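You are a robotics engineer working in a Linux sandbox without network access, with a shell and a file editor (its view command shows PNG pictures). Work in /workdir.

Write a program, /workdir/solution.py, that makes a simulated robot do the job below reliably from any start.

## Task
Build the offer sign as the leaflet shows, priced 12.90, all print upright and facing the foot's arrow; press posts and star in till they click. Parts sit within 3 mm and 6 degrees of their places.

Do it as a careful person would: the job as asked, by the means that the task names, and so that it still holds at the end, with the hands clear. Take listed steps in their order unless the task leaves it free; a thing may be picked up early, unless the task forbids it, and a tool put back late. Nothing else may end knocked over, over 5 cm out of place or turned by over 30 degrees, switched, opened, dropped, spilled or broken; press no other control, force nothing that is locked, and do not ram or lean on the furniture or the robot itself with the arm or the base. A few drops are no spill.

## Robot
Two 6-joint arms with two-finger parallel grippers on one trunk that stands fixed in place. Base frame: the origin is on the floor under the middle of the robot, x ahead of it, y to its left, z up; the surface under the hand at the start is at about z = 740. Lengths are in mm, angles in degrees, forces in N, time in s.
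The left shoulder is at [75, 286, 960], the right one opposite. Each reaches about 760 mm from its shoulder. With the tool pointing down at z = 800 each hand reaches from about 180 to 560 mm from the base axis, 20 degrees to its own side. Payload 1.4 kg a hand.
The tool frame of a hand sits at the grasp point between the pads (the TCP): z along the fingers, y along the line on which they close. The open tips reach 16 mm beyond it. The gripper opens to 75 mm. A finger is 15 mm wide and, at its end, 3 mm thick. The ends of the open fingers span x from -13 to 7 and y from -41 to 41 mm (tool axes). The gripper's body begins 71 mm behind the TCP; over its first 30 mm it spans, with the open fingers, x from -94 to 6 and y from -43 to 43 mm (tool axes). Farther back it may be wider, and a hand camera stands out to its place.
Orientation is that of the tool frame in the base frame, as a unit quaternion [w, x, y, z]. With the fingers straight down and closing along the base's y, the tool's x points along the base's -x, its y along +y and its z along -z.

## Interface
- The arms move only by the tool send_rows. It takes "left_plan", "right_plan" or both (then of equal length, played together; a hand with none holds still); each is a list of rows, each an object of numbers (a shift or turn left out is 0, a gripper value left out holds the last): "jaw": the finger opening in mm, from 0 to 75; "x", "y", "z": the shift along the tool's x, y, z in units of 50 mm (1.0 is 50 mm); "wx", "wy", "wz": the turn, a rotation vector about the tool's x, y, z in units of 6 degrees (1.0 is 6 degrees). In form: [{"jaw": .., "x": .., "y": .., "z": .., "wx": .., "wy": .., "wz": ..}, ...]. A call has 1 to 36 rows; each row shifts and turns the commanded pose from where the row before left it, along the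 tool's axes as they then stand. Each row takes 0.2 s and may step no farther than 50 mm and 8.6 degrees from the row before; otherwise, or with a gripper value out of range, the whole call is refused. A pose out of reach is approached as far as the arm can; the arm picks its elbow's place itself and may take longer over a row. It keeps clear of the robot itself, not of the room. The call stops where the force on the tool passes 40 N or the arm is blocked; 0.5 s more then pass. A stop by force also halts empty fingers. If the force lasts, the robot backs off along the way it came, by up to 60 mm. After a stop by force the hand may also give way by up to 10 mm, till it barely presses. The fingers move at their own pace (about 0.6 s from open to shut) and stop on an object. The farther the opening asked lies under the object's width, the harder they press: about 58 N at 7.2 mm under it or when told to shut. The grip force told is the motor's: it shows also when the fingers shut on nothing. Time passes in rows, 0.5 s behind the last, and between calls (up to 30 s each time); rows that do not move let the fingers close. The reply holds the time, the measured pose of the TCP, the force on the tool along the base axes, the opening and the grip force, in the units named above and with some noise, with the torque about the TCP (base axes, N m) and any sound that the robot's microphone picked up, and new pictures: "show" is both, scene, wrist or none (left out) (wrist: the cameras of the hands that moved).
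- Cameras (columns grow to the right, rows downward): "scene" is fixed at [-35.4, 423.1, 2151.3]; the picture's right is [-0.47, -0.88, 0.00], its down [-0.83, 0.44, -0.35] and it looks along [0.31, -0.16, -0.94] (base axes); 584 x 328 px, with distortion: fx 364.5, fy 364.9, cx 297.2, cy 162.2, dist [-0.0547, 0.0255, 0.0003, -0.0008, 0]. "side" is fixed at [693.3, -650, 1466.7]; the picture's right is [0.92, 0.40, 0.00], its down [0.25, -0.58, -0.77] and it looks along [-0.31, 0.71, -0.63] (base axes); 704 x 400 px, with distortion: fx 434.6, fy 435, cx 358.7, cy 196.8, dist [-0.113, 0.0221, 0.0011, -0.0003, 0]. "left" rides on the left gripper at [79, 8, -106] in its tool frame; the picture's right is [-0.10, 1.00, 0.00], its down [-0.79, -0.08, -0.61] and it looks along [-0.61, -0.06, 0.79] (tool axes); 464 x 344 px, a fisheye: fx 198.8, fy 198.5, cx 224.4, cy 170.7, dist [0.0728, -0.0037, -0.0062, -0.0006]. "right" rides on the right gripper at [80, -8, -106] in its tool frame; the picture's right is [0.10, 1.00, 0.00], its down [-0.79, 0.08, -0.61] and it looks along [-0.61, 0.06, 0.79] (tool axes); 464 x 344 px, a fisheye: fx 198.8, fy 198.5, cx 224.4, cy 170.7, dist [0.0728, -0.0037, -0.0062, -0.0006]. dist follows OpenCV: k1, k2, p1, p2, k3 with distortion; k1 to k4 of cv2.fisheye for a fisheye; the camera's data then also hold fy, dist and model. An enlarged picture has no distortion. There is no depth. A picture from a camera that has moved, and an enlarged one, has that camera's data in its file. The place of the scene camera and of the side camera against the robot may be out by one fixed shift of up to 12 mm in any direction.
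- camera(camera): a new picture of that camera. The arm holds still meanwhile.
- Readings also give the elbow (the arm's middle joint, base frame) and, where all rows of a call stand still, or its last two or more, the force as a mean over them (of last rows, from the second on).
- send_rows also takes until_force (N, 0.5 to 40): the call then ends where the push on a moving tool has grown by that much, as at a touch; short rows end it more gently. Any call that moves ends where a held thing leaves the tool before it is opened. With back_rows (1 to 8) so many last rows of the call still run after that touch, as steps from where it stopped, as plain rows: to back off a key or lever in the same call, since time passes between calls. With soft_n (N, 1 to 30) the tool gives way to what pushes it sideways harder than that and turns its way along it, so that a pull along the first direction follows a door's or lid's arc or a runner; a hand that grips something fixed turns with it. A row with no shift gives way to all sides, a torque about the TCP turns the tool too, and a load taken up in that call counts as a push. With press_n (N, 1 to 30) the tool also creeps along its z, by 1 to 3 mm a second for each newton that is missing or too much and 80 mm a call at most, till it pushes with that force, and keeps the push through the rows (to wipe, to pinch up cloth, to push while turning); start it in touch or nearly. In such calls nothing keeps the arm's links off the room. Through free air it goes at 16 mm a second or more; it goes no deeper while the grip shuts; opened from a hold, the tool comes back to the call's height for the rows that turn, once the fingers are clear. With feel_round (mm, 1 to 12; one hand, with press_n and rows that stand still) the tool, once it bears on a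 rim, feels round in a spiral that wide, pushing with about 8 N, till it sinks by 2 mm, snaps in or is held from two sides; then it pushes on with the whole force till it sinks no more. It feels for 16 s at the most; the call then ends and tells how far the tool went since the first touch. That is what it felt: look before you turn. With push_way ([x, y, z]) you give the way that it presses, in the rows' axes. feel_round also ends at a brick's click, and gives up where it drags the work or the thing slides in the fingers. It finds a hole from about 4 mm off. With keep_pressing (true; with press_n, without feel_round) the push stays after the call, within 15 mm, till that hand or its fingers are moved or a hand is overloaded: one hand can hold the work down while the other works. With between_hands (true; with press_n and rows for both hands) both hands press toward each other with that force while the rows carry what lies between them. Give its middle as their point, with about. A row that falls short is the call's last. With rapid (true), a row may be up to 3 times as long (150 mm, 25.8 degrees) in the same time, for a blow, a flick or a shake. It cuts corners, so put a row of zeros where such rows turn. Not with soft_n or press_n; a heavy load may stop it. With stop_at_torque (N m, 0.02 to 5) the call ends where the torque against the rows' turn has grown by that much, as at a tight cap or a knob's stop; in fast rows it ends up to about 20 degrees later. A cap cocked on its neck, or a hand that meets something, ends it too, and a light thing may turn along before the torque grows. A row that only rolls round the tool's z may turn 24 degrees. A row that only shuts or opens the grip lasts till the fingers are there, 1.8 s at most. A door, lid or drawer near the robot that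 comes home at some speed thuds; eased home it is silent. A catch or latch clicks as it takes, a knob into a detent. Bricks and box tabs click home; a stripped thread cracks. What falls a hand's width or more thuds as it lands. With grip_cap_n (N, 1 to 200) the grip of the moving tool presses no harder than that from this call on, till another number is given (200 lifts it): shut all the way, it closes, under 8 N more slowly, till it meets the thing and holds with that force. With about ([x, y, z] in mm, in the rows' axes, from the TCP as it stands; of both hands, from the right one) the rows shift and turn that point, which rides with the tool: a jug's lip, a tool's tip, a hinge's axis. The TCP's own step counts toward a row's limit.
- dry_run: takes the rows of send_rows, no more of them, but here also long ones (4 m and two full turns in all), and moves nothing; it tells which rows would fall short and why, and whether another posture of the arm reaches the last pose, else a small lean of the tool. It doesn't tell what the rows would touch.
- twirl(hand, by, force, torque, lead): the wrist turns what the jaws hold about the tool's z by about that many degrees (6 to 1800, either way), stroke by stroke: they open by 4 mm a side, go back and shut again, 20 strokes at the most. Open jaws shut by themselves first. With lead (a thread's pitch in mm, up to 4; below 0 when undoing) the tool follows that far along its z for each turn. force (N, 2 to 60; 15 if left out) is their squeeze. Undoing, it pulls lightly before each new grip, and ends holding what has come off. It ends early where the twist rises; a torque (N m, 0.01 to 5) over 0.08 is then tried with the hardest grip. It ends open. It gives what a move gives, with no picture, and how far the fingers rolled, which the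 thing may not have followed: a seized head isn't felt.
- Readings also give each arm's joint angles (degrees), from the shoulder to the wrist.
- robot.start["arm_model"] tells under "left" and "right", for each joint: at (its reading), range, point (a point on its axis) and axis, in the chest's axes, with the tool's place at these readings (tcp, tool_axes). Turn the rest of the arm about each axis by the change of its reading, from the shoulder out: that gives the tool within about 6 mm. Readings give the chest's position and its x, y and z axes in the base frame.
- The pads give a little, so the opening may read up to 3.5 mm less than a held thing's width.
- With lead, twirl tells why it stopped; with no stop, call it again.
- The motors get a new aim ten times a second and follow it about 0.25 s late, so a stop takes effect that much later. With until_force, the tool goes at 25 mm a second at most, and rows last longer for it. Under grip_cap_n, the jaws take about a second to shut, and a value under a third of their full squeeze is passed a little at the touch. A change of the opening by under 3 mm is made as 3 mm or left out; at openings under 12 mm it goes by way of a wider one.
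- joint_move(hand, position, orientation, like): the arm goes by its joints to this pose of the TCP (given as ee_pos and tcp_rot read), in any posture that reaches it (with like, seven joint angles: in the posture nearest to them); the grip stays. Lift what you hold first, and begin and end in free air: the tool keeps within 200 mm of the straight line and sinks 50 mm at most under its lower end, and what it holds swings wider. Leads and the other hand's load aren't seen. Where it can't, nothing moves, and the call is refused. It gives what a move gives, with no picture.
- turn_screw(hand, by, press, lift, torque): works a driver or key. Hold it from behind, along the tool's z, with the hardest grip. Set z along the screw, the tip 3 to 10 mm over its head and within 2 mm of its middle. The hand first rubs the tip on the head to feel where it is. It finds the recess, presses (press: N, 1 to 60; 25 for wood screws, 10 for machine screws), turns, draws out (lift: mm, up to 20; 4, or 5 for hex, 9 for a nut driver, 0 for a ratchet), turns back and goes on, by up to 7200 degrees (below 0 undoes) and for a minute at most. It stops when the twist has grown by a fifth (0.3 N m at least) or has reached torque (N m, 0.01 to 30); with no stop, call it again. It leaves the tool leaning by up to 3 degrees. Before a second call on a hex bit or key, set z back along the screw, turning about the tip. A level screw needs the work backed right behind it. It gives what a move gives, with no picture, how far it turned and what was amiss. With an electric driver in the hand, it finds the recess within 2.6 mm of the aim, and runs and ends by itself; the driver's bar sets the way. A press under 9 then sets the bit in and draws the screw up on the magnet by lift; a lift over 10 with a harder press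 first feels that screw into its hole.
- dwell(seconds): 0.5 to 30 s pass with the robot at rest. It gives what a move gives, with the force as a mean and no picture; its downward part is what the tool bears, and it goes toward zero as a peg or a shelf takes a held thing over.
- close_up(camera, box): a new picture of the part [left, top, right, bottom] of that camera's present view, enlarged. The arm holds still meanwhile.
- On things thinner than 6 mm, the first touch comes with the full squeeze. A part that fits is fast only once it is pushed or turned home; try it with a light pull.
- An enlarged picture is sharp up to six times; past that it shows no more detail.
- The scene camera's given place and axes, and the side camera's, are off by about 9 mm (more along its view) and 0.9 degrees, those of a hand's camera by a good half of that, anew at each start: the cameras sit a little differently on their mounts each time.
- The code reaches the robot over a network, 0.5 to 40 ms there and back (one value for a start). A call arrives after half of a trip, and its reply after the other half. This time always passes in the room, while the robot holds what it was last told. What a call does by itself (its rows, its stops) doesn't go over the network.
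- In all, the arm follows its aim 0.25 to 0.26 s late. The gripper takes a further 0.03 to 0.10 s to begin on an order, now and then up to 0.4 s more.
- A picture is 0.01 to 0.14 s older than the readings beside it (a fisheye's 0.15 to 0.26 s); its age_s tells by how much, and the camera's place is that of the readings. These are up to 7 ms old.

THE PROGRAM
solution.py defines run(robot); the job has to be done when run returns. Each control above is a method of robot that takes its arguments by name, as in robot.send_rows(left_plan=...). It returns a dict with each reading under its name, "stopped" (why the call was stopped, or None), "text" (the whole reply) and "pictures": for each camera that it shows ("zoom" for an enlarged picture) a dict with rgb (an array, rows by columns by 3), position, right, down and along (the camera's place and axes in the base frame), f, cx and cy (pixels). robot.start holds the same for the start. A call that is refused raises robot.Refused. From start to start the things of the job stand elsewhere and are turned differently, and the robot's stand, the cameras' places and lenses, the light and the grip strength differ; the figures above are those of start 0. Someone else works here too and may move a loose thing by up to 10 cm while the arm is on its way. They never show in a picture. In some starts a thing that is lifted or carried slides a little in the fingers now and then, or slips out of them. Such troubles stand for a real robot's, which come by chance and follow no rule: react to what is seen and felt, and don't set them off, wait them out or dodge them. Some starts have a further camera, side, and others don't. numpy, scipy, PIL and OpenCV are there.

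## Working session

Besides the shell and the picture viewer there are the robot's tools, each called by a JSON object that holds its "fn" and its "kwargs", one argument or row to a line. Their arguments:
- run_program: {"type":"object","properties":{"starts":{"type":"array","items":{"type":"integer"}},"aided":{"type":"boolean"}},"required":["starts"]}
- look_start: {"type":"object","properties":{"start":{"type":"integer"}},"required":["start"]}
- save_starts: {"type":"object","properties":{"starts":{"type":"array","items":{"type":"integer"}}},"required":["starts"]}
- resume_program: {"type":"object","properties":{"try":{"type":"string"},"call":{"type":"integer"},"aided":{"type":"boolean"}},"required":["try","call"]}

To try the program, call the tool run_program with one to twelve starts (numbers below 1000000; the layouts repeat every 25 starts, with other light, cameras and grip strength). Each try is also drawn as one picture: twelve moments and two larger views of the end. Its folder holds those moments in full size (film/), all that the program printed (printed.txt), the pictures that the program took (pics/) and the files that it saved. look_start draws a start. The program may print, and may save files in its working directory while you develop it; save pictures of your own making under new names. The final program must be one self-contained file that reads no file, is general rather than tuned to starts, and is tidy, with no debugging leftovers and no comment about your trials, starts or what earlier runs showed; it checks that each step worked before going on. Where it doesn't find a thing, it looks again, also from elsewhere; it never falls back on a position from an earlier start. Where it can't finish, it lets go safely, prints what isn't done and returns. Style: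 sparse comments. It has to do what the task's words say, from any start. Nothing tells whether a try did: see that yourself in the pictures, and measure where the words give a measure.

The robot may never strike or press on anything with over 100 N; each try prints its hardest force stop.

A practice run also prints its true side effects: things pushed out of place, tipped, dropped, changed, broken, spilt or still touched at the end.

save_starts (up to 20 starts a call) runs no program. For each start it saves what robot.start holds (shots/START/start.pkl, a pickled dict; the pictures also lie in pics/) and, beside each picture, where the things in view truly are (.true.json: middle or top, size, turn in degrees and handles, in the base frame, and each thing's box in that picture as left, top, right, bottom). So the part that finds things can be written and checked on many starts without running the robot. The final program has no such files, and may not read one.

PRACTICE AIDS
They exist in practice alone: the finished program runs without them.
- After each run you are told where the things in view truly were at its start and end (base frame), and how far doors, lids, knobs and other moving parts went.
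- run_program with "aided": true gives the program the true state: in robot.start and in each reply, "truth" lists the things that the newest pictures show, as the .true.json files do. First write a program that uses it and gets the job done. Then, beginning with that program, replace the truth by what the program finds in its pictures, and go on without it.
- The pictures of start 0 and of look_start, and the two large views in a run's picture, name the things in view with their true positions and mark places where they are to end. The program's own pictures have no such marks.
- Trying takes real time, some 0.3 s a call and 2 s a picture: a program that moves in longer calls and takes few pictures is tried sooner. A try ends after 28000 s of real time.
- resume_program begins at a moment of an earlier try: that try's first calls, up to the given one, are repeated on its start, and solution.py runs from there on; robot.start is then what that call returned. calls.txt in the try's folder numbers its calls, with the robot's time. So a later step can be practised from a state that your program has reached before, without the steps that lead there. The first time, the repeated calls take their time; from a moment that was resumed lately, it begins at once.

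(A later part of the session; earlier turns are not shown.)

```bash
cd /workdir; cat src/g_plan.py | head -420
```

```text
# ---------------------------------------------------------------- how to take each part and bring it to its seat

PAD = np.array([-1.0, 0, 8])
SPARE = 18


def grips(xs, zs, pitches, yaws=(0, 180)):
    """Hand poses, in a part's axes, that bring the middle of the pads to these places."""
    return many(lambda x, z, pitch, yaw: tool((x, 0, z), yaw, pitch) @ shift(*-PAD), xs, zs, pitches, yaws)


def edge_grips(xs, z):
    """Those that close on a part's top and bottom."""
    return shift(z=z) @ turn(x=90) @ grips(xs, [0], ACROSS + 90)


def width_in(grip, size):
    return float(np.round(np.abs(grip[:3, 1]) @ size))


def turns(shape, *vectors):
    return [turn(*v, about=middle_of(shape)) for v in ((0, 0, 0), *vectors)]


class Kind(NamedTuple):
    grips: np.ndarray  # those that it can be put in with
    spare: np.ndarray  # others, for a part that has fallen
    turns: list  # that leave its outline much the same
    size: tuple  # between the pads, along each axis
    end: tuple  # half sizes of the end that enters
    lean: tuple  # how far one corner of that end is dipped to lead the way, along x and y
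    aside: tuple  # how far from the walls that corner is set down
    rolls: tuple  # how far askew the fingers may take it, if it stands out of reach otherwise
    weight: float
    clicks: bool = False


ROLLS, YAWS, FLIPS = (0, -3, 3, -6, 6, -9, 9, -13, 13), (0, 90, 180, 270), 180 * np.eye(3)
ACROSS, BELOW = np.r_[-120:-59:15, 60:121:15], (150, 180, 210)
POST_KIND = Kind(
    grips([0], (70, 95, 120, 145, 172), (0, 15, 30, 45, 58, 70, 82), YAWS),
    grips([0], (45, 70, 95, 120, 145), np.r_[-135:-44:15, 90:136:15], YAWS),
    turns(POST, FLIPS[0], (0, 0, 90), (127.279, 127.279, 0)), (24, 18, 0), (12, 9), (6, 8), (4, 4), (0,), 1.6, True)
SLAT_KIND = Kind(
    grips((-60, -50, -40, -20, 0, 20, 40, 50, 60), [32], range(-40, 41, 10)),
    np.r_[edge_grips((-60, 0, 60), 21), grips((-60, 0, 60), [10], BELOW), grips((-88, 88), [21], ACROSS)],
    turns(NAME, *FLIPS), (0, 5, 42), (99.5, 0), (2.5, 0), (2.5, 0), ROLLS, 0.5)
CASSETTE_KIND = SLAT_KIND._replace(
    grips=np.r_[grips(range(-10, 31, 5), [14], range(-15, 16, 5), [180]), grips(range(-30, 11, 5), [14], range(-15, 16, 5), [0])],
    spare=np.r_[edge_grips(POCKETS, 11), grips((-45, 45), [10], BELOW)], turns=turns(CASSETTE, FLIPS[2]), size=(0, 18, 22), weight=0.9)
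TILE_KIND = Kind(
    grips((-7, 0, 7), [58.5], (-35, -25, -12, 0, 12, 20, 25, 32)),
    np.r_[grips([0], (10, 32, 54), ACROSS, (90, 270)), grips([0], [5.5], BELOW), grips((-11, 11), (12, 52), ACROSS)],
    turns(TILE, *FLIPS), (38, 5, 0), (19, 2.5), (3, 12), (2.6, 2.6), ROLLS, 0.1)
RAIL_KIND = Kind(
    grips((-30, 0, 30), [12.5], range(-30, 31, 10)),
    np.r_[edge_grips((-70, -35, 0, 35, 70), 9), grips((-60, 0, 60), [6], BELOW), grips((-60, 60), [12.5], (-30, 0, 30))],
    turns(RAIL, (90, 0, 0), FLIPS[0], (-90, 0, 0)), (0, 22, 18), (0, 0), (0, 0), (0, 0), range(-28, 29, 4), 1.0)
STAR_KIND = Kind(
    grips([0], (52, 64), range(-60, 61, 10)),
    np.r_[grips([0], [7], ACROSS, (90, 270)), grips([0], [8], BELOW), grips((-20, 20), [STAR_MIDDLE], ACROSS)],
    turns(STAR), (30, 5, 0), (15, 2.5), (5, 12), (4, 2.6), ROLLS, 0.2, True)


def pinches(shape, grip):
    """Whether the ends of the pads still lie on a part."""
    P = apply(grip, [(x, 0, z) for x in (-6, -1, 4) for z in (13.2, 8)])
    boxes = [(middle, half + 15 * np.abs(grip[:3, 1])) for middle, half in shape.boxes if half.max() > 10]
    return box_gap(P, np.eye(4), boxes).min() < 0


def leaned(kind, corner, height, aside=1.0, lean=1.0):
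    """A part's pose over the mouth that it enters, with the leading corner at this height."""
    (x, y), (along, across) = corner * kind.aside * aside, corner * kind.lean * lean
    return shift(-x, -y, height) @ turn(-across, along, about=np.r_[corner * kind.end, 0])


def ease(degrees):
    """The worth of being this far from the joints' limits."""
    return np.where(degrees < -1, -np.inf, np.minimum(degrees, 14) / 2 - 1.5 * np.maximum(4 - degrees, 0))


def leeway(gap):
    """The worth of a gap round the hand."""
    return np.where(gap < 1, -np.inf, np.minimum(gap, 10) / 2 - np.maximum(4 - gap, 0))


def backed(G, distance, along_fingers):
    return G @ shift(z=-distance) if along_fingers else shift(z=distance) @ G


def clear_of(thing, G, least, along_fingers):
    """The hand backed from G till the thing is no longer between its fingers."""
    poses = np.array([backed(G, distance, along_fingers) for distance in range(least, 130, 10)])
    return poses[np.argmax(np.r_[hand_gaps(poses[:-1], 0, [thing]) > 8, True])]


def hidden(M, kind, G, things):
    """The share of a part's end that these things hide from the camera of the hand at G."""
    eye = apply(G, (80, 0, -106))
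    d = apply(M, [(x * kind.end[0], y, z) for x in (-0.8, 0, 0.8) for y in (-4, 4) for z in (8, 20)]) - eye
    length = np.linalg.norm(d, axis=1)
    return np.mean(cast(eye, d / length[:, None], things)[0] < length - 12)


class Way(NamedTuple):
    merit: float
    arm: Arm
    index: int  # of the grip
    take: np.ndarray  # the hand in the part's axes as it takes it
    grip: np.ndarray  # and as it holds it
    seat: np.ndarray  # the part in the foot's axes
    corner: np.ndarray
    short: float  # how far over the seat the hand has to stop


class Step:
    """One part's place in the sign, and every way in which a hand can put it there."""

    def __init__(self, part, kind, seats, mouth, built, mark=None):
        self.part, self.kind, self.depth, self.built, self.mark = part, kind, mouth - seats[0][2, 3], built, mark
        self.sideways, self.way, self.entered, self.done = kind is POST_KIND, None, False, False
        self.rise, self.misses, self.pressed = 36 if self.sideways else 28, 0, 0
        corners = np.array(list(itertools.product(*[(-1.0, 1.0) if lean else (0.0,) for lean in kind.lean])))
        self.lane = [(0, 40 if kind.clicks else 25)]
        if kind is TILE_KIND:  # it comes down clear of its neighbour, and leads with the corner by the ear or the decimal point
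            x = seats[0][0, 3]
            corners = corners[corners[:, 0] == np.sign(x) * np.sign(abs(x) - 45)]
            self.lane = [(-np.sign(x) * 6, height) for height in (62, 24)]
        alone = [Frame('part', flat(0, 0, 0, TABLE + 300), part.shape)]
        heights = np.r_[0:60:3, 60:self.depth:10]
        self.rows, self.keys, self.values = [], [], []
        for index, grip in enumerate(kind.grips):
            width = width_in(grip, kind.size)
            own = hand_gaps(alone[0].pose @ grip, width + 12, alone, 12.5)
            for seat in seats if own >= 2 else ():
                S = flat(0, 0, 0) @ seat
                others = [f for f in built if f.shape is not part.shape or norm((f.pose - S)[:3, 3]) > 1]
                lowered = many(lambda z: S @ shift(z=z) @ grip, heights[heights <= self.depth])
                down = np.minimum(hand_gaps(lowered, width + 12, others), hand_gaps(lowered, width, others))
                first = np.flatnonzero(np.r_[True, down < min(down[-1], 4)])[-1]
                if down[-1] < 1 or heights[first] > (54 if self.depth > 100 else 0):
                    continue
                for corner in corners:
                    keys = np.array([S @ shift(x, 0, self.depth) @ leaned(kind, corner, z) @ grip for x, z in (self.lane[0], (0, -3))]
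                                    + [S @ shift(z=heights[first]) @ grip])
                    gap = min(hand_gaps(keys, width, others).min(), down[first:].min(), own + 2)
                    self.rows.append((index, seat, corner, heights[first]))
                    self.keys.append(shift(z=-TABLE) @ keys)
                    self.values.append(leeway(gap) - (heights[first] / 19) ** 2 - 8 * hidden(keys[1] @ inv(grip), kind, keys[1], others))
        self.keys, self.allowed = np.array(self.keys), np.ones(len(self.rows), bool)
        self.indices, self.seats = (np.array([row[k] for row in self.rows]) for k in (0, 1))
        pads, pitches = spread(kind.grips, PAD[None])[:, 0], np.arccos(-kind.grips[:, 2, 2]) / DEG
        self.values = self.values - (0.03 * pitches + 0.03 * np.abs(pads[:, 0]) + 0.03 * pads[:, 2])[self.indices]
        wrists = spread(kind.grips, np.array([(-44.0, 0, -240)]))[:, 0]
        self.feeble = kind.clicks & (np.linalg.norm((wrists - pads)[:, :2], axis=1) > 100)  # the wrist gives before it clicks

    def corner(self):
        """The part's corner that leads the way."""
        return np.r_[self.way.corner * self.kind.end, 0]

    def takes(self, cell, arm, things):
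        """For each grip, how well this arm can take the part where it stands, and the hand's pose for it."""
        kind, here, worth = self.kind, self.part.pose, np.full(len(self.kind.grips), -np.inf)
        if self.part.parent in cell.hands():
            worth[self.way.index:self.way.index + 1] = 12 if arm.held is self.part else -np.inf
            return worth, kind.grips
        rolls = np.array([0] if self.entered else kind.rolls)
        takes = np.array([[turn(x=roll, about=apply(grip, PAD)) @ grip for roll in rolls] for grip in kind.grips])
        G = here @ takes
        q = arm.posture(np.stack([G, backed(G, self.rise, self.sideways), shift(z=self.rise) @ G], axis=2))
        merit = ease(room(q).min(-1) + 3) - (0.15 * abs(rolls) if kind is RAIL_KIND else 0.5 * abs(rolls) + 0.05 * rolls ** 2)
        best = merit.argmax(1)
        for k in np.unique(self.indices):
            for r in np.argsort(-merit[k])[:5]:
                if merit[k, r] + 5 > worth[k]:
                    gap = cell.clearance(arm, q[k, r], width_in(kind.grips[k], kind.size) + SPARE, things=things, alone=True).min()
                    if merit[k, r] + leeway(gap) > worth[k]:
                        worth[k], best[k] = merit[k, r] + leeway(gap), r
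        return worth - self.feeble * (15 if self.entered else 2), takes[np.arange(len(best)), best]

    def merits(self, arm, taking, feet):
        """For each pose of the foot, the merit of each row."""
        static = self.values + taking[self.indices]
        merits, rows = np.full((len(feet), len(static)), -np.inf), np.flatnonzero(np.isfinite(static) & self.allowed)
        for k in range(0, len(feet) if len(rows) else 0, 100):
            q = arm.posture(feet[k:k + 100, None, None] @ self.keys[rows][:, 2 * self.entered::2])
            merits[k:k + 100, rows] = static[rows] + ease(room(q).min(-1))
        return merits

    def best(self, cell, foot, offers, things, crowded=False):
        """The best way that is also clear of these things, given each arm's takes; or None.

        crowded: the takes have yet to be checked against the sign."""
        best = None
        into_sign = flat(0, 0, 0) @ inv(foot)
        for arm, (taking, takes) in offers.items():
            taking, k = taking.copy(), np.flatnonzero(np.isfinite(taking))
            if crowded and len(k) and norm((self.part.pose - foot)[:2, 3]) < 450:
                P, r = arm.balls(arm.posture(self.part.pose @ takes[k]), 40)
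                taking[k] += leeway(gaps(apply(into_sign, P), r, self.built, 30, 0) / 2.5) - 5
            merits = self.merits(arm, taking, foot[None])[0]
            for k in np.argsort(-merits)[:40]:
                if merits[k] + 5 > (best.merit if best else -np.inf):
                    index, seat, corner, short = self.rows[k]
                    q = arm.posture(foot @ self.keys[k][2 * self.entered:])
                    P, r = arm.balls(q)
                    links = gaps(apply(into_sign, P[:, r > 35]), r[r > 35], self.built)
                    merit = merits[k] + leeway(min(cell.clearance(arm, q, 30, things=things, alone=True).min() / 2.5, links.min()))
                    if merit > (best.merit if best else -np.inf):
                        best = Way(merit, arm, index, takes[index], self.kind.grips[index], seat, corner, short)
        return best


class Relay:
    """Every grip on a step's part, and the ways from one to another by passing it between the hands."""

    def __init__(self, cell, step):
        self.cell, self.step, kind = cell, step, step.kind
        self.holds = np.r_[kind.grips, kind.spare]
        self.widths = np.array([width_in(hold, kind.size) for hold in self.holds])
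        alone = Frame('part', shift(z=2000), step.part.shape)
        own = np.array([hand_gaps(alone.pose @ hold, width + SPARE, [alone]) for hold, width in zip(self.holds, self.widths)])
        off_middle = np.linalg.norm(spread(self.holds, PAD[None])[:, 0] - middle_of(alone.shape), axis=1)
        self.sound = leeway(2 * own) - 5 - 0.03 * kind.weight * off_middle
        balls = [hand_beads(width + SPARE)[::4] for width in self.widths]
        self.balls = [np.c_[apply(hold, b[:, :3]), b[:, 3]] for hold, b in zip(self.holds, balls)]
        self.all_balls, self.starts = np.concatenate(self.balls), np.cumsum([0] + [len(b) for b in balls[:-1]])
        passes = np.array([self.passes(b) for b in self.balls])
        things = cell.without(step.part, *cell.family(cell.foot))
        direct = {arm: np.full(len(self.holds), -np.inf) for arm in cell.arms}
        for arm, k in itertools.product(cell.arms, np.unique(step.indices)):
            taking = np.where(np.arange(len(kind.grips)) == k, 12, -np.inf)
            way = step.best(cell, cell.foot.pose, {arm: (taking, kind.grips)}, things)
            direct[arm][k] = way.merit if way else -np.inf
        self.direct = self.values = direct
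        for _ in range(3):
            self.values = {arm: np.maximum(direct[arm], (passes + self.values[cell.other(arm)]).max(1) - 25) for arm in cell.arms}

    def passes(self, balls):
        """The worth of each grip for one hand while the other fills these balls."""
        between = (cdist(balls[:, :3], self.all_balls[:, :3]) - balls[:, 3:]).min(0) - self.all_balls[:, 3]
        return 2 * leeway((np.minimum.reduceat(between, self.starts) - 10) / 2.5) - 10 + self.sound

    def nearest(self, hold):
        """The number of the grip that is most like this one, and how far off it is."""
        off = [norm(delta(known, hold)) for known in self.holds]
        return int(np.argmin(off)), min(off)

    def lift(self, arms):
        """The best way to take the part up from where it lies, or None."""
        cell, part, options = self.cell, self.step.part, []
        things = cell.without(part)
        for arm in arms:
            G = part.pose @ self.holds
            q = arm.posture(np.stack([G, G @ shift(z=-40), shift(z=25) @ G], axis=1))
            merit = ease(room(q).min(1) + 1) + self.sound + np.maximum(self.values[arm], -90) / 3 - 0.05 * np.arccos(-G[:, 2, 2]) / DEG
            for k in np.flatnonzero(np.isfinite(merit)):
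                backs, opening = np.arange(0, 13.0), self.widths[k] + SPARE
                free = hand_gaps(many(lambda back: G[k] @ shift(z=-back), backs), opening, things) > -0.3
                back = backs[free.argmax()]
                if free.any() and pinches(part.shape, self.holds[k] @ shift(z=-back)):
                    lifted = arm.posture(G[k] @ shift(z=-back - 6))
                    gap = cell.clearance(arm, np.r_[[lifted], q[k, 1:]], opening, things=things, alone=True).min()
                    take = self.holds[k] @ shift(z=2.5 - back if back else 0)  # down till the tips touch
                    options.append(Way(merit[k] + leeway(gap) - 0.3 * back, arm, k, take, take, None, None, 0))
        best = max(options, key=lambda way: way.merit, default=None)
        return best if best and np.isfinite(best.merit) else None

    def meeting(self, giver):
        """The giver's posture and the other hand's way for the best hand-over, or None."""
        cell, part, taker = self.cell, self.step.part, self.cell.other(giver)
        balls = hand_beads(round(giver.opening) + SPARE)
        balls = np.concatenate([np.c_[apply(inv(part.local) @ shift(z=-back), balls[:, :3]), balls[:, 3]] for back in (0, 25, 50)])
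        value = self.passes(balls) + self.values[taker]
        ks, q = np.argsort(-value)[:40], cell.stations(giver)
        H = giver.links(q)[-1]
        G = (H @ part.local)[:, None] @ self.holds[ks]
        Q = taker.posture(np.stack([G, G @ shift(z=-60)], axis=2))
        q = np.stack([q, giver.posture(H @ shift(z=-50))], axis=1)
        merit = value[ks] + ease(room(Q).min(-1) - 4) + (ease(room(q).min(-1) - 4) - 0.015 * (H[:, 2, 3] - TABLE))[:, None]
        best = (-np.inf, None, None)
        for i, j in zip(*np.unravel_index(np.argsort(-merit, axis=None)[:400], merit.shape)):
            if merit[i, j] + 10 > best[0]:
                (P, r), (S, s) = giver.balls(q[i], shoulder=True), taker.balls(Q[i, j], 40, shoulder=True)
                between = min(apart(P[:, r > 30], r[r > 30], S, s).min(), apart(S[:, s > 30], s[s > 30], P, r).min())
                gap = cell.clearance(taker, Q[i, j], 40, things=cell.without(part), alone=True).min()
                total = merit[i, j] + leeway(between / 4) + leeway(gap / 4)
                if total > best[0]:
                    best = total, q[i, 0], Way(total, taker, ks[j], self.holds[ks[j]], self.holds[ks[j]], None, None, 0)
        return best[1:] if best[2] else None


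def best_raking(cell, part, holds):
    """The arm, its touch on a fallen part's top, and the shift that best bring the part into the open and within reach."""
    things, body, count = cell.without(part), apply(part.pose, filling(part.shape) + middle_of(part.shape)), 16000
    moves = many(lambda length, yaw: length * turn(z=yaw)[:3, 0], (30, 55, 85, 120, 160), range(0, 360, 15))
    gap = look_up(ground(things + [STAND], cell.table, -10), body + many(lambda t: t * moves[:, None], np.linspace(0, 1, 9)))
    gap = np.minimum(gap, 45).min(-1) + np.minimum(gap, 0).mean(-1)
    takes = np.array([G for G in laid(part.shape, part.pose) @ holds if G[2, 2] < -0.8])
    takes = many(lambda move: shift(*move) @ takes, moves)
    reach = np.min([np.linalg.norm((body.mean(0) + moves - arm.base[:3, 3])[:, :2], axis=1) for arm in cell.arms], axis=0)
    gain = gap[-1] + 3 * np.max([np.minimum(room(arm.posture(takes)), 10).max(1) for arm in cell.arms], axis=0)
    gain -= 0.2 * np.maximum(reach - 480, 0) + 0.05 * np.linalg.norm(moves, axis=1)
    gain[np.any(gap < np.minimum(gap[0], 6) - 3, axis=0)] = -np.inf
    above = body.mean(0) + 5000 * EZ
    rays = (body[:, None] + around((0, 0, 0), 3) - above).reshape(-1, 3) / 5000
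    tops = above[2] - np.minimum(cast(above, rays, [part])[0], 1e4).reshape(len(body), -1) * -rays[::6, 2:]
    spots = np.c_[body[:, :2], tops.max(1)][(tops.min(1) > TABLE) & (np.ptp(tops, axis=1) < 7) | (np.arange(len(body)) == body[:, 2].argmax())]
    spots, k = cell.rng.choice(spots, count), cell.rng.choice(np.argsort(-gain)[:40], count)
    leans = cell.rng.uniform((0, -45, -45), (360, 48, 45), (count, 3))
    G = np.array([tool(spot, *lean) @ shift(1, 0, -16) for spot, lean in zip(spots, leans)])
    path, options = np.repeat(G[:, None], 7, axis=1), []
    path[..., :3, 3] += np.array([0, 0, 0.25, 0.5, 0.75, 1, 1])[:, None] * moves[k, None] + np.outer([40, 3, 3, 3, 3, 3, 40], EZ)
    for arm in cell.arms:
        q = arm.posture(path)
        merit = gain[k] / 3 + ease(room(q).min(1)) - np.abs(leans[:, 1:]).sum(1) / 15 - np.linalg.norm(spots - body.mean(0), axis=1) / 10
        options += [(merit[n] + leeway(cell.clearance(arm, q[n], 0, things=things, alone=True).min()), arm, n)
                    for n in np.argsort(-merit)[:60]]
    merit, arm, n = max(options, key=lambda option: option[0])
    if not np.isfinite(merit):
        raise Trouble(f'no hand can get at the {part.name}')
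    log('== rake', arm.side, merit, moves[k[n]], leans[n], gain[k[n]], spots[n] - body.mean(0))
    return arm, inv(part.pose) @ G[n], moves[k[n]]


# ---------------------------------------------------------------- sliding the foot to where both arms can work on it

SLIDING_FORCE = 11.5
SOLE = np.array(list(itertools.product(span(105, 5), span(30, 3), [0])))


class Handle(NamedTuple):
    thing: Frame
    grip: np.ndarray  # in that thing's axes
    on_foot: np.ndarray
    width: float
    sideways: bool
    worth: float


def handles(cell, foot, posts):
    """The grips by which the foot can be slid: on an empty socket, or low on one of these fast posts."""
    found, sign = [], cell.family(foot)[1:]
    for grip, roll in itertools.product(grips((-SOCKET_X, SOCKET_X), [22.5], (-12, 0, 12, 24, 35, 45, 53), (0, 90, 180, 270)), (0, -9, 9)):
        rolled = turn(*roll * cross(grip[:3, 1], EZ), about=apply(grip, PAD)) @ grip
        found.append(Handle(foot, rolled, rolled, width_in(grip, (36, 30, 0)), False, 0.2 if roll else 1 + 0.1 * min(0.95, -grip[2, 2])))
    for post, grip in itertools.product(posts, grips([0], (55, 75), (45, 58, 70), (0, 90, 180, 270))):
        found.append(Handle(post, grip, inv(foot.pose) @ post.pose @ grip, width_in(grip, POST_KIND.size), True, 0.6))
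    return [h for h in found if hand_gaps(np.array([backed(foot.pose @ h.on_foot, back, h.sideways) for back in (0, 20, 40)]),
                                          h.width + SPARE, sign).min() > 2]


def footprint(shape):
    middle, half = shape.boxes[0]
    x, y = np.meshgrid(span(half[0], 2 + int(half[0] / 8)), span(half[1], 2 + int(half[1] / 8)))
    edge = (np.abs(x) == half[0]) | (np.abs(y) == half[1]) | (half[1] > 20) & (np.abs(x) % 40 < 8)
    return np.c_[x[edge], y[edge], np.zeros(edge.sum())]


def ground(things, table, overhang):
    """A map of the table that tells how far off the nearest of these things is, or the edge and an overhang."""
    P = np.c_[GRID.reshape(-1, 2), np.full(GRID[..., 0].size, TABLE + 9)]
    distances = [box_gap(P, t.pose, t.shape.boxes[:1]) for t in things if t.parent is None]
    return np.min(distances + [inset(table, P) + overhang], axis=0).reshape(GRID.shape[:2])


def ground_gaps(poses, shape, distances):
    """The room round a thing that lies in each of these poses."""
    return look_up(distances, spread(poses, footprint(shape))).min(-1)


def flats(places):
    poses = spin(2, places[:, 2])
    poses[:, :2, 3], poses[:, 2, 3] = places[:, :2], TABLE
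    return poses


def planar(M):
    return np.r_[M[:2, 3], yaw_of(M)]


def effort(a, b):
    return np.hypot(np.linalg.norm((a - b)[..., :2], axis=-1), 2.0 * wrap(a - b)[..., 2])


def slide(*places):
    """Poses along straight stretches between places on the table."""
    path = [places[0]]
    for goal in places[1:]:
        d = np.r_[(goal - path[-1])[:2], wrap(goal[2] - path[-1][2])]
        path += list(path[-1] + d * np.linspace(0, 1, int(effort(goal, path[-1]) / 8) + 2)[1:, None])
    return flats(np.array(path))


def sliding_strain(arm, q, F, onward):
    """The joints' lead that overcomes the foot's friction on its way from one pose to the next."""
    P = apply(F, SOLE)
    v = apply(onward, SOLE) - P
    forces = SLIDING_FORCE * v / (np.linalg.norm(v, axis=1)[:, None] + 1e-6) / len(P)
    return arm.strain(forces.sum(0), F[:3, 3], cross(P - F[:3, 3], forces).sum(0) / 1000, q)


def best_stroke(cell, path, handles, things):
    """The arm and handle that take the foot farthest along a path, and how far."""
    best = (0, None, None, 0)
    for arm, handle in itertools.product([arm for arm in cell.arms if not arm.held], handles):
        q = arm.posture(np.r_[[backed(path[0] @ handle.on_foot, 40, handle.sideways)], path @ handle.on_foot])
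        count, q = np.argmin(np.r_[room(q[1:]) > np.minimum(np.arange(len(path)), 3), False]) * (room(q[0]) > -4), q[1:]
        if count > 1 and count * handle.worth > best[0]:
            aims = q[:count - 1] + [sliding_strain(arm, *a) for a in zip(q[:count - 1], path, path[1:])]
            gap = cell.clearance(arm, q[:count], handle.width + 20, things=things, alone=True)
            free = (room(aims) > -5) & (gaps(*arm.balls(aims), [STAND], floor=0) > 0)
            count = np.argmin(np.r_[np.r_[True, free] & (gap > 6), False])
            if count > 1 and count * handle.worth > best[0]:
                best = (count * handle.worth, arm, handle, count)
    return best[1:]


def can_slide(cell, path, handles, things):
```

```bash
cd /workdir; sed -n 420,540p src/g_plan.py; cat src/h_job.py
```

```text
def can_slide(cell, path, handles, things):
    for _ in range(5):
        count = best_stroke(cell, path, handles, things)[2]
        if count == len(path) or count < 4:
            return count == len(path)
        path = path[count - 2:]
    return False


class Floor:
    """The places that the foot can be slid to, the first being where it is, and the way to each."""

    def __init__(self, cell, handles, things):
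        start = planar(cell.foot.pose)
        self.distances = ground(things + [STAND], cell.table, 50)
        places = np.r_[[start], list(itertools.product(np.arange(260, 790, 17.5), np.arange(-300, 320, 17.5), range(0, 360, 10)))]
        gap = ground_gaps(flats(places), FOOT, self.distances)
        clear = gap > np.minimum(gap[0] - 4 + effort(places, start) / 16, 15)
        places, gap = places[clear], gap[clear]
        feet = flats(places)
        holds = sum(room(arm.posture(feet @ h.on_foot)) > 6 for arm in cell.arms if not arm.held for h in handles if h.worth > 0.5)
        toll = 1 + np.maximum(40 - gap, 0) / 20 + 3 / (holds + 0.1)
        tree = KDTree(np.c_[places[:, :2], feet[:, :2, 0] * 2 / DEG])
        graph = tree.sparse_distance_matrix(tree, 33, output_type='coo_matrix')
        graph.data *= toll[graph.col]
        self.places, self.gap = places, gap
        self.length, self.previous = dijkstra(graph.tocsr(), indices=0, return_predecessors=True)

    def path(self, goal):
        nodes, corners = [goal], [0]
        while nodes[0]:
            nodes.insert(0, self.previous[nodes[0]])
        while len(nodes) > 1:
            for k in range(len(nodes) - 1, 0, -1):
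                gap = ground_gaps(slide(*self.places[[nodes[0], nodes[k]]]), FOOT, self.distances)
                if gap.min() > min(self.gap[nodes[:k + 1]].min() - 3, 25):
                    break
            nodes = nodes[k:]
            corners.append(nodes[0])
        return slide(*self.places[corners])


def want(merit, enough):
    return np.clip(enough - merit, 0, 60) ** 2 / 6


class Outlook:
    """How hard the steps that are left would be with the foot at one place or another."""

    def __init__(self, cell, loose):
        self.cell, self.steps, self.known = cell, [step for step in cell.steps if not step.done], {}
        self.gone = cell.family(cell.foot) + loose
        self.posts, self.options = [step for step in self.steps if step.kind is POST_KIND], [None]
        if len(self.posts) == 2 and not self.posts[0].entered:
            parts = [step.part for step in self.posts]
            self.options = list(itertools.product([parts] if any(arm.held for arm in cell.arms) else [parts, parts[::-1]], (1, -1)))

    def share_out(self, option):
        """Settles which post comes first, and on which side."""
        for step, part, sign in zip(self.posts, option[0], (1, -1)) if option else ():
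            step.part, step.allowed = part, step.seats[:, 0, 3] * sign * option[1] > 0

    def offers(self, step):
        """Each arm's takes for a step, the things that are still in the way by then, and whether the sign may be."""
        if (step, step.part) not in self.known:
            things = self.cell.without(*self.gone, *[s.part for s in self.steps[:self.steps.index(step) + 1]])
            stays = step.part not in self.gone + [arm.held for arm in self.cell.arms]
            self.known[step, step.part] = {arm: step.takes(self.cell, arm, things) for arm in self.cell.arms}, things, stays
        return self.known[step, step.part]

    def rough(self, step, feet):
        return want(np.max([step.merits(arm, taking, feet).max(1) for arm, (taking, _) in self.offers(step)[0].items()], axis=0), 18)

    def exact(self, step, feet):
        ways = [step.best(self.cell, F, *self.offers(step)) for F in feet]
        return want(np.array([way.merit if way else -np.inf for way in ways]), 23)

    def total(self, rate, feet, loss):
        """Adds the steps' losses to those given, the next step's counting most; shares out the posts to suit the first place."""
        def add(loss, step):
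            alive = np.argsort(loss)[:min(np.sum(loss < loss.min() + 700), 600 if step.kind is POST_KIND else len(loss))]
            more = np.full(len(feet), np.inf)
            more[alive] = rate(step, feet[alive])
            return loss + (np.maximum(more, 4 * more - 300) if step is self.steps[0] else more)

        loss = functools.reduce(add, self.steps[len(self.posts):], loss)
        either = []
        for option in self.options:
            self.share_out(option)
            either.append(functools.reduce(add, self.posts, loss))
        self.share_out(self.options[np.argmin(either, axis=0)[0]])
        return np.min(either, axis=0)

    def better_path(self, handles, things):
        """The way to a place that is better for the foot by more than the trouble of getting there, or None."""
        floor = Floor(self.cell, handles, things)
        feet = flats(floor.places)
        gap = ground_gaps(feet, FOOT, ground(things, self.cell.table, 20))
        cost = 6 + 0.025 * floor.length + 0.05 * np.maximum(60 - gap, 0) + np.where((gap < 15) | (feet[:, 0, 3] > 560), np.inf, 0)
        loss, order = self.total(self.rough, feet, cost), []
        for k in np.argsort(loss)[:min(np.isfinite(loss).sum(), 2000)]:
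            if len(order) < 30 and np.all(effort(floor.places[order], floor.places[k]) > 24):
                order.append(k)
        order, cost[0] = [0] + order, 0
        for k in np.argsort(self.total(self.exact, feet[order], cost[order])):
            if order[k] == 0:
                return None
            path = floor.path(order[k])
            if can_slide(self.cell, path, handles, things):
                return path
# ---------------------------------------------------------------- keeping track of the things

PRICE = '1290'
NAME_Z, CASSETTE_Z, HEADER_Z, RAIL_Z = 34.0, 76.0, 152.0, SOCKET_FLOOR + POST_TOP
POCKET_FLOOR, SLOT_FLOOR = CASSETTE_Z + 8, RAIL_Z + 6
SURVEY = np.array([[-4, -9, 106, 63, 0, 0], [-30, 14, 72, 74, 14, 55], [-8, 3, 89, 72, -18, -58], [-36, 14, 80, 50, 0, -3]])
BANDS = ((-520, -60), (-150, 300), (200, 720))
UNKNOWN = Frame('unknown', shift(z=TABLE), Shape().block(180, 900, -600, 700, 0, 215))
LOOSE, SEATED = np.array([1, 1, 0, 0, 0, 0.3]), np.array([0.4, 0.4, 0.3, 0.8, 0.5, 0.4])
WOBBLE = np.array([0, 0, 0, 1.5, 0, 0])  # of a tile in its slot


class Stock(Cell):
    def __init__(self, robot):
        super().__init__(robot)
        self.leaflet, self.foot = Frame('leaflet', np.eye(4), LEAFLET), Frame('foot', np.eye(4), FOOT)
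        self.rail, self.cassette = Frame('top rail', np.eye(4), RAIL), Frame('price cassette', np.eye(4), CASSETTE)
        slats, tiles, posts = self.blocks = [Frame(name + ' block', np.eye(4), shape) for name, shape in
                                             (('slat', SLAT_BLOCK), ('tile', TILE_BLOCK), ('post', POST_BLOCK))]
        self.name, self.header, self.star = [Frame(name, shift(0, y, 8), shape, slats) for name, y, shape in
                                             (('name slat', 0, NAME), ('header slat', 55, HEADER), ('star', -55, STAR))]
        self.tiles = [Frame('tile', shift(x, y, 8), TILE, tiles) for y in (-32, 32) for x in (-70, 0, 70)]
        self.posts = [Frame('post', shift(x, 0, 8), POST, posts) for x in (-40, 40)]
        self.missing = [self.leaflet, self.foot, *self.blocks, self.rail, self.cassette,
                        self.name, self.header, self.star, *self.tiles, *self.posts]
        for part in self.missing[7:]:
            self.belief.loosen(part, SEATED)
        self.homes = {part: (part.parent, part.local) for part in self.missing[7:]}
        self.things, self.seats, self.steps, self.fallen = [UNKNOWN], {}, [], set()

    def overview(self):
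        for arm in self.arms:
            self.park(arm)
        return [self.picture(self, np.array(list(itertools.product((180, 880), band, (TABLE, TABLE + 60))))) for band in BANDS]

    def panorama(self, arm):
        return self.picture(arm, apply(arm.camera.pose, [(-110, -110, 100), (110, 30, 100)]))

    def search(self, views):
        """Looks in these views for the things that are missing."""
        plan = Plan(views, self.hands())
        for thing in [t for t in self.missing if t.parent is None]:
            family = [t for t in self.missing if thing in t.chain()]
            found = plan.find(family, [t for t in self.without(UNKNOWN) if t.parent is None])
            if found is not None:
                either_way = thing in (self.cassette, self.rail, *self.blocks[1:])
                thing.local = found @ turn(z=180) if either_way and found[0, 1] < 0 else found
                self.belief.loosen(thing, 40 * LOOSE, keep=0)
                self.things, self.missing = self.things + family, [t for t in self.missing if t not in family]
        if not self.missing:
            self.things = self.without(UNKNOWN)
        fit = self.fit([(view, self.without(UNKNOWN)) for view in views], tries=0)
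        fit.accept()
        trace(fit, 'search')

    def register(self, view, tries=1500):
        """Lets the known things in a view tell where its camera is."""
        fit = self.fit([(view, self.without(UNKNOWN))], tries)
        trace(fit, 'tour')
        fit.accept() if fit.support(*self.things) > 0.3 else fit.undo()
        return view

    def tour(self, arm):
        """Views of the table from a hand's camera in several postures, which also show where the hand truly is."""
        for q in SURVEY * arm.mirror:
            if self.route(arm, q):
                self.travel(arm, q)
                yield self.register(self.panorama(arm))
        self.park(arm)

    def seek(self, arm):
        for view in self.tour(arm):
            if self.missing:
                self.search([view])

    def survey(self):
        views = self.overview()
        self.search(views)
        for arm in self.arms:
            view = self.picture(arm, apply(arm.hand.pose, [(5, 62, -50), (5, -62, -50), (-30, 0, 35)]))
            fit = self.fit([(view, arm.fingers)], 1500)
            trace(fit, 'mount')
            fit.accept()
            self.seek(arm)
        if self.missing:
            raise Trouble('not found: ' + ', '.join(t.name for t in self.missing))
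        self.table = Plan(views, self.hands()).table()
        self.walls.local[:2, 3] = np.maximum(GRID[inset(self.table, GRID) > 0].max(0) - 10, self.walls.local[:2, 3])
        log('walls', self.walls.local[:2, 3])

    def take_stock(self):
        """Looks the table over, and searches anew for whatever has been moved."""
        views = self.overview()
        fit = self.fit([(view, self.things) for view in views], tries=0)
        trace(fit, 'stock')
        moved = [t for t in self.things if t.parent is None and fit.weakest(t) < 0.3 and fit.share([t]).sum() > 9]
        self.things, moved = self.without(*self.fallen.intersection(moved)), [t for t in moved if t not in self.fallen]
        if not moved:
            return fit.accept()
        fit.undo()
        before = {t: planar(t.pose) for t in moved}
        self.missing = [part for thing in moved for part in self.family(thing)]
        self.things = self.without(*self.missing) + [UNKNOWN]
        try:
            self.search(views)
            for arm in self.arms:
                if self.missing and not arm.held:
                    self.seek(arm)
        finally:
            log('stock', [(t.name, t in self.missing, planar(t.pose) - p) for t, p in before.items()])
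            self.fallen.update({self.rail, self.cassette}.intersection(self.missing))
            self.things, self.missing = self.without(UNKNOWN) + [t for t in self.missing if t not in self.fallen], []

    def visit(self, points, way):
        """Brings a hand's camera before these points, to see them from about one direction; tells which, or None."""
        for arm in sorted(self.arms, key=lambda arm: norm(arm.base[:3, 3] - points.mean(0))):
            self.park(self.other(arm))
            if self.face(arm, points, [way]):
                return arm

    def read_tiles(self):
        """Which tile shows which figure."""
        block, figures, points = self.blocks[1], {}, outline(*self.tiles)
        for way in ((0, -1, 1), (0.5, -1, 1.5), (-0.5, -1, 0.8), (0, 1, 1)):
            arm = self.visit(points, block.pose[:3, :3] @ way)
            if arm:
                view = self.picture(arm, points)
                fit = self.fit([(view, self.family(block))])
                trace(fit, 'tiles')
                fit.accept()
                for tile, T in itertools.product(self.tiles, (np.eye(4), turn(z=180))):
                    figure = read_figure(view, tile.pose @ T)
                    if figure and tile not in figures.values():
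                        figures[figure], tile.local = tile, tile.local @ T
            if set(PRICE) <= set(figures):
                return figures
        raise Trouble('the figures of the price were not all found')

    def list_steps(self, figures):
        def both(x, z):
            return [shift(x, 0, z), shift(x, 0, z) @ turn(z=180)]

        sockets = both(-SOCKET_X, SOCKET_FLOOR) + both(SOCKET_X, SOCKET_FLOOR)
        built = [Frame('foot', flat(0, 0, 0), FOOT)] + [Frame('post', flat(0, 0, 0) @ seat, POST) for seat in sockets[::2]]
        self.steps = [Step(post, POST_KIND, sockets, SOCKET_TOP, there) for post, there in zip(self.posts, (built[:1], built))]
        listed = [(self.name, SLAT_KIND, [shift(z=NAME_Z)], RAIL_Z, NAME_PRINT),
                  (self.cassette, CASSETTE_KIND, [shift(z=CASSETTE_Z)], RAIL_Z, CASSETTE_STRIPE),
                  *[(figures[PRICE[k]], TILE_KIND, [shift(POCKETS[k], 0, POCKET_FLOOR)], CASSETTE_Z + POCKET_TOP, FIGURES[PRICE[k]])
                    for k in (0, 3, 1, 2)],
                  (self.header, SLAT_KIND, [shift(z=HEADER_Z)], RAIL_Z, HEADER_PRINT),
                  (self.rail, RAIL_KIND, both(0, RAIL_Z), RAIL_Z + 12, RAIL_SLOT),
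                  (self.star, STAR_KIND, [shift(z=SLOT_FLOOR)], RAIL_Z + 18, None)]
        for part, kind, seats, mouth, mark in listed:
            self.steps.append(Step(part, kind, seats, mouth, built, mark))
            built = built + [Frame(part.name, flat(0, 0, 0) @ seats[0], part.shape)]
```

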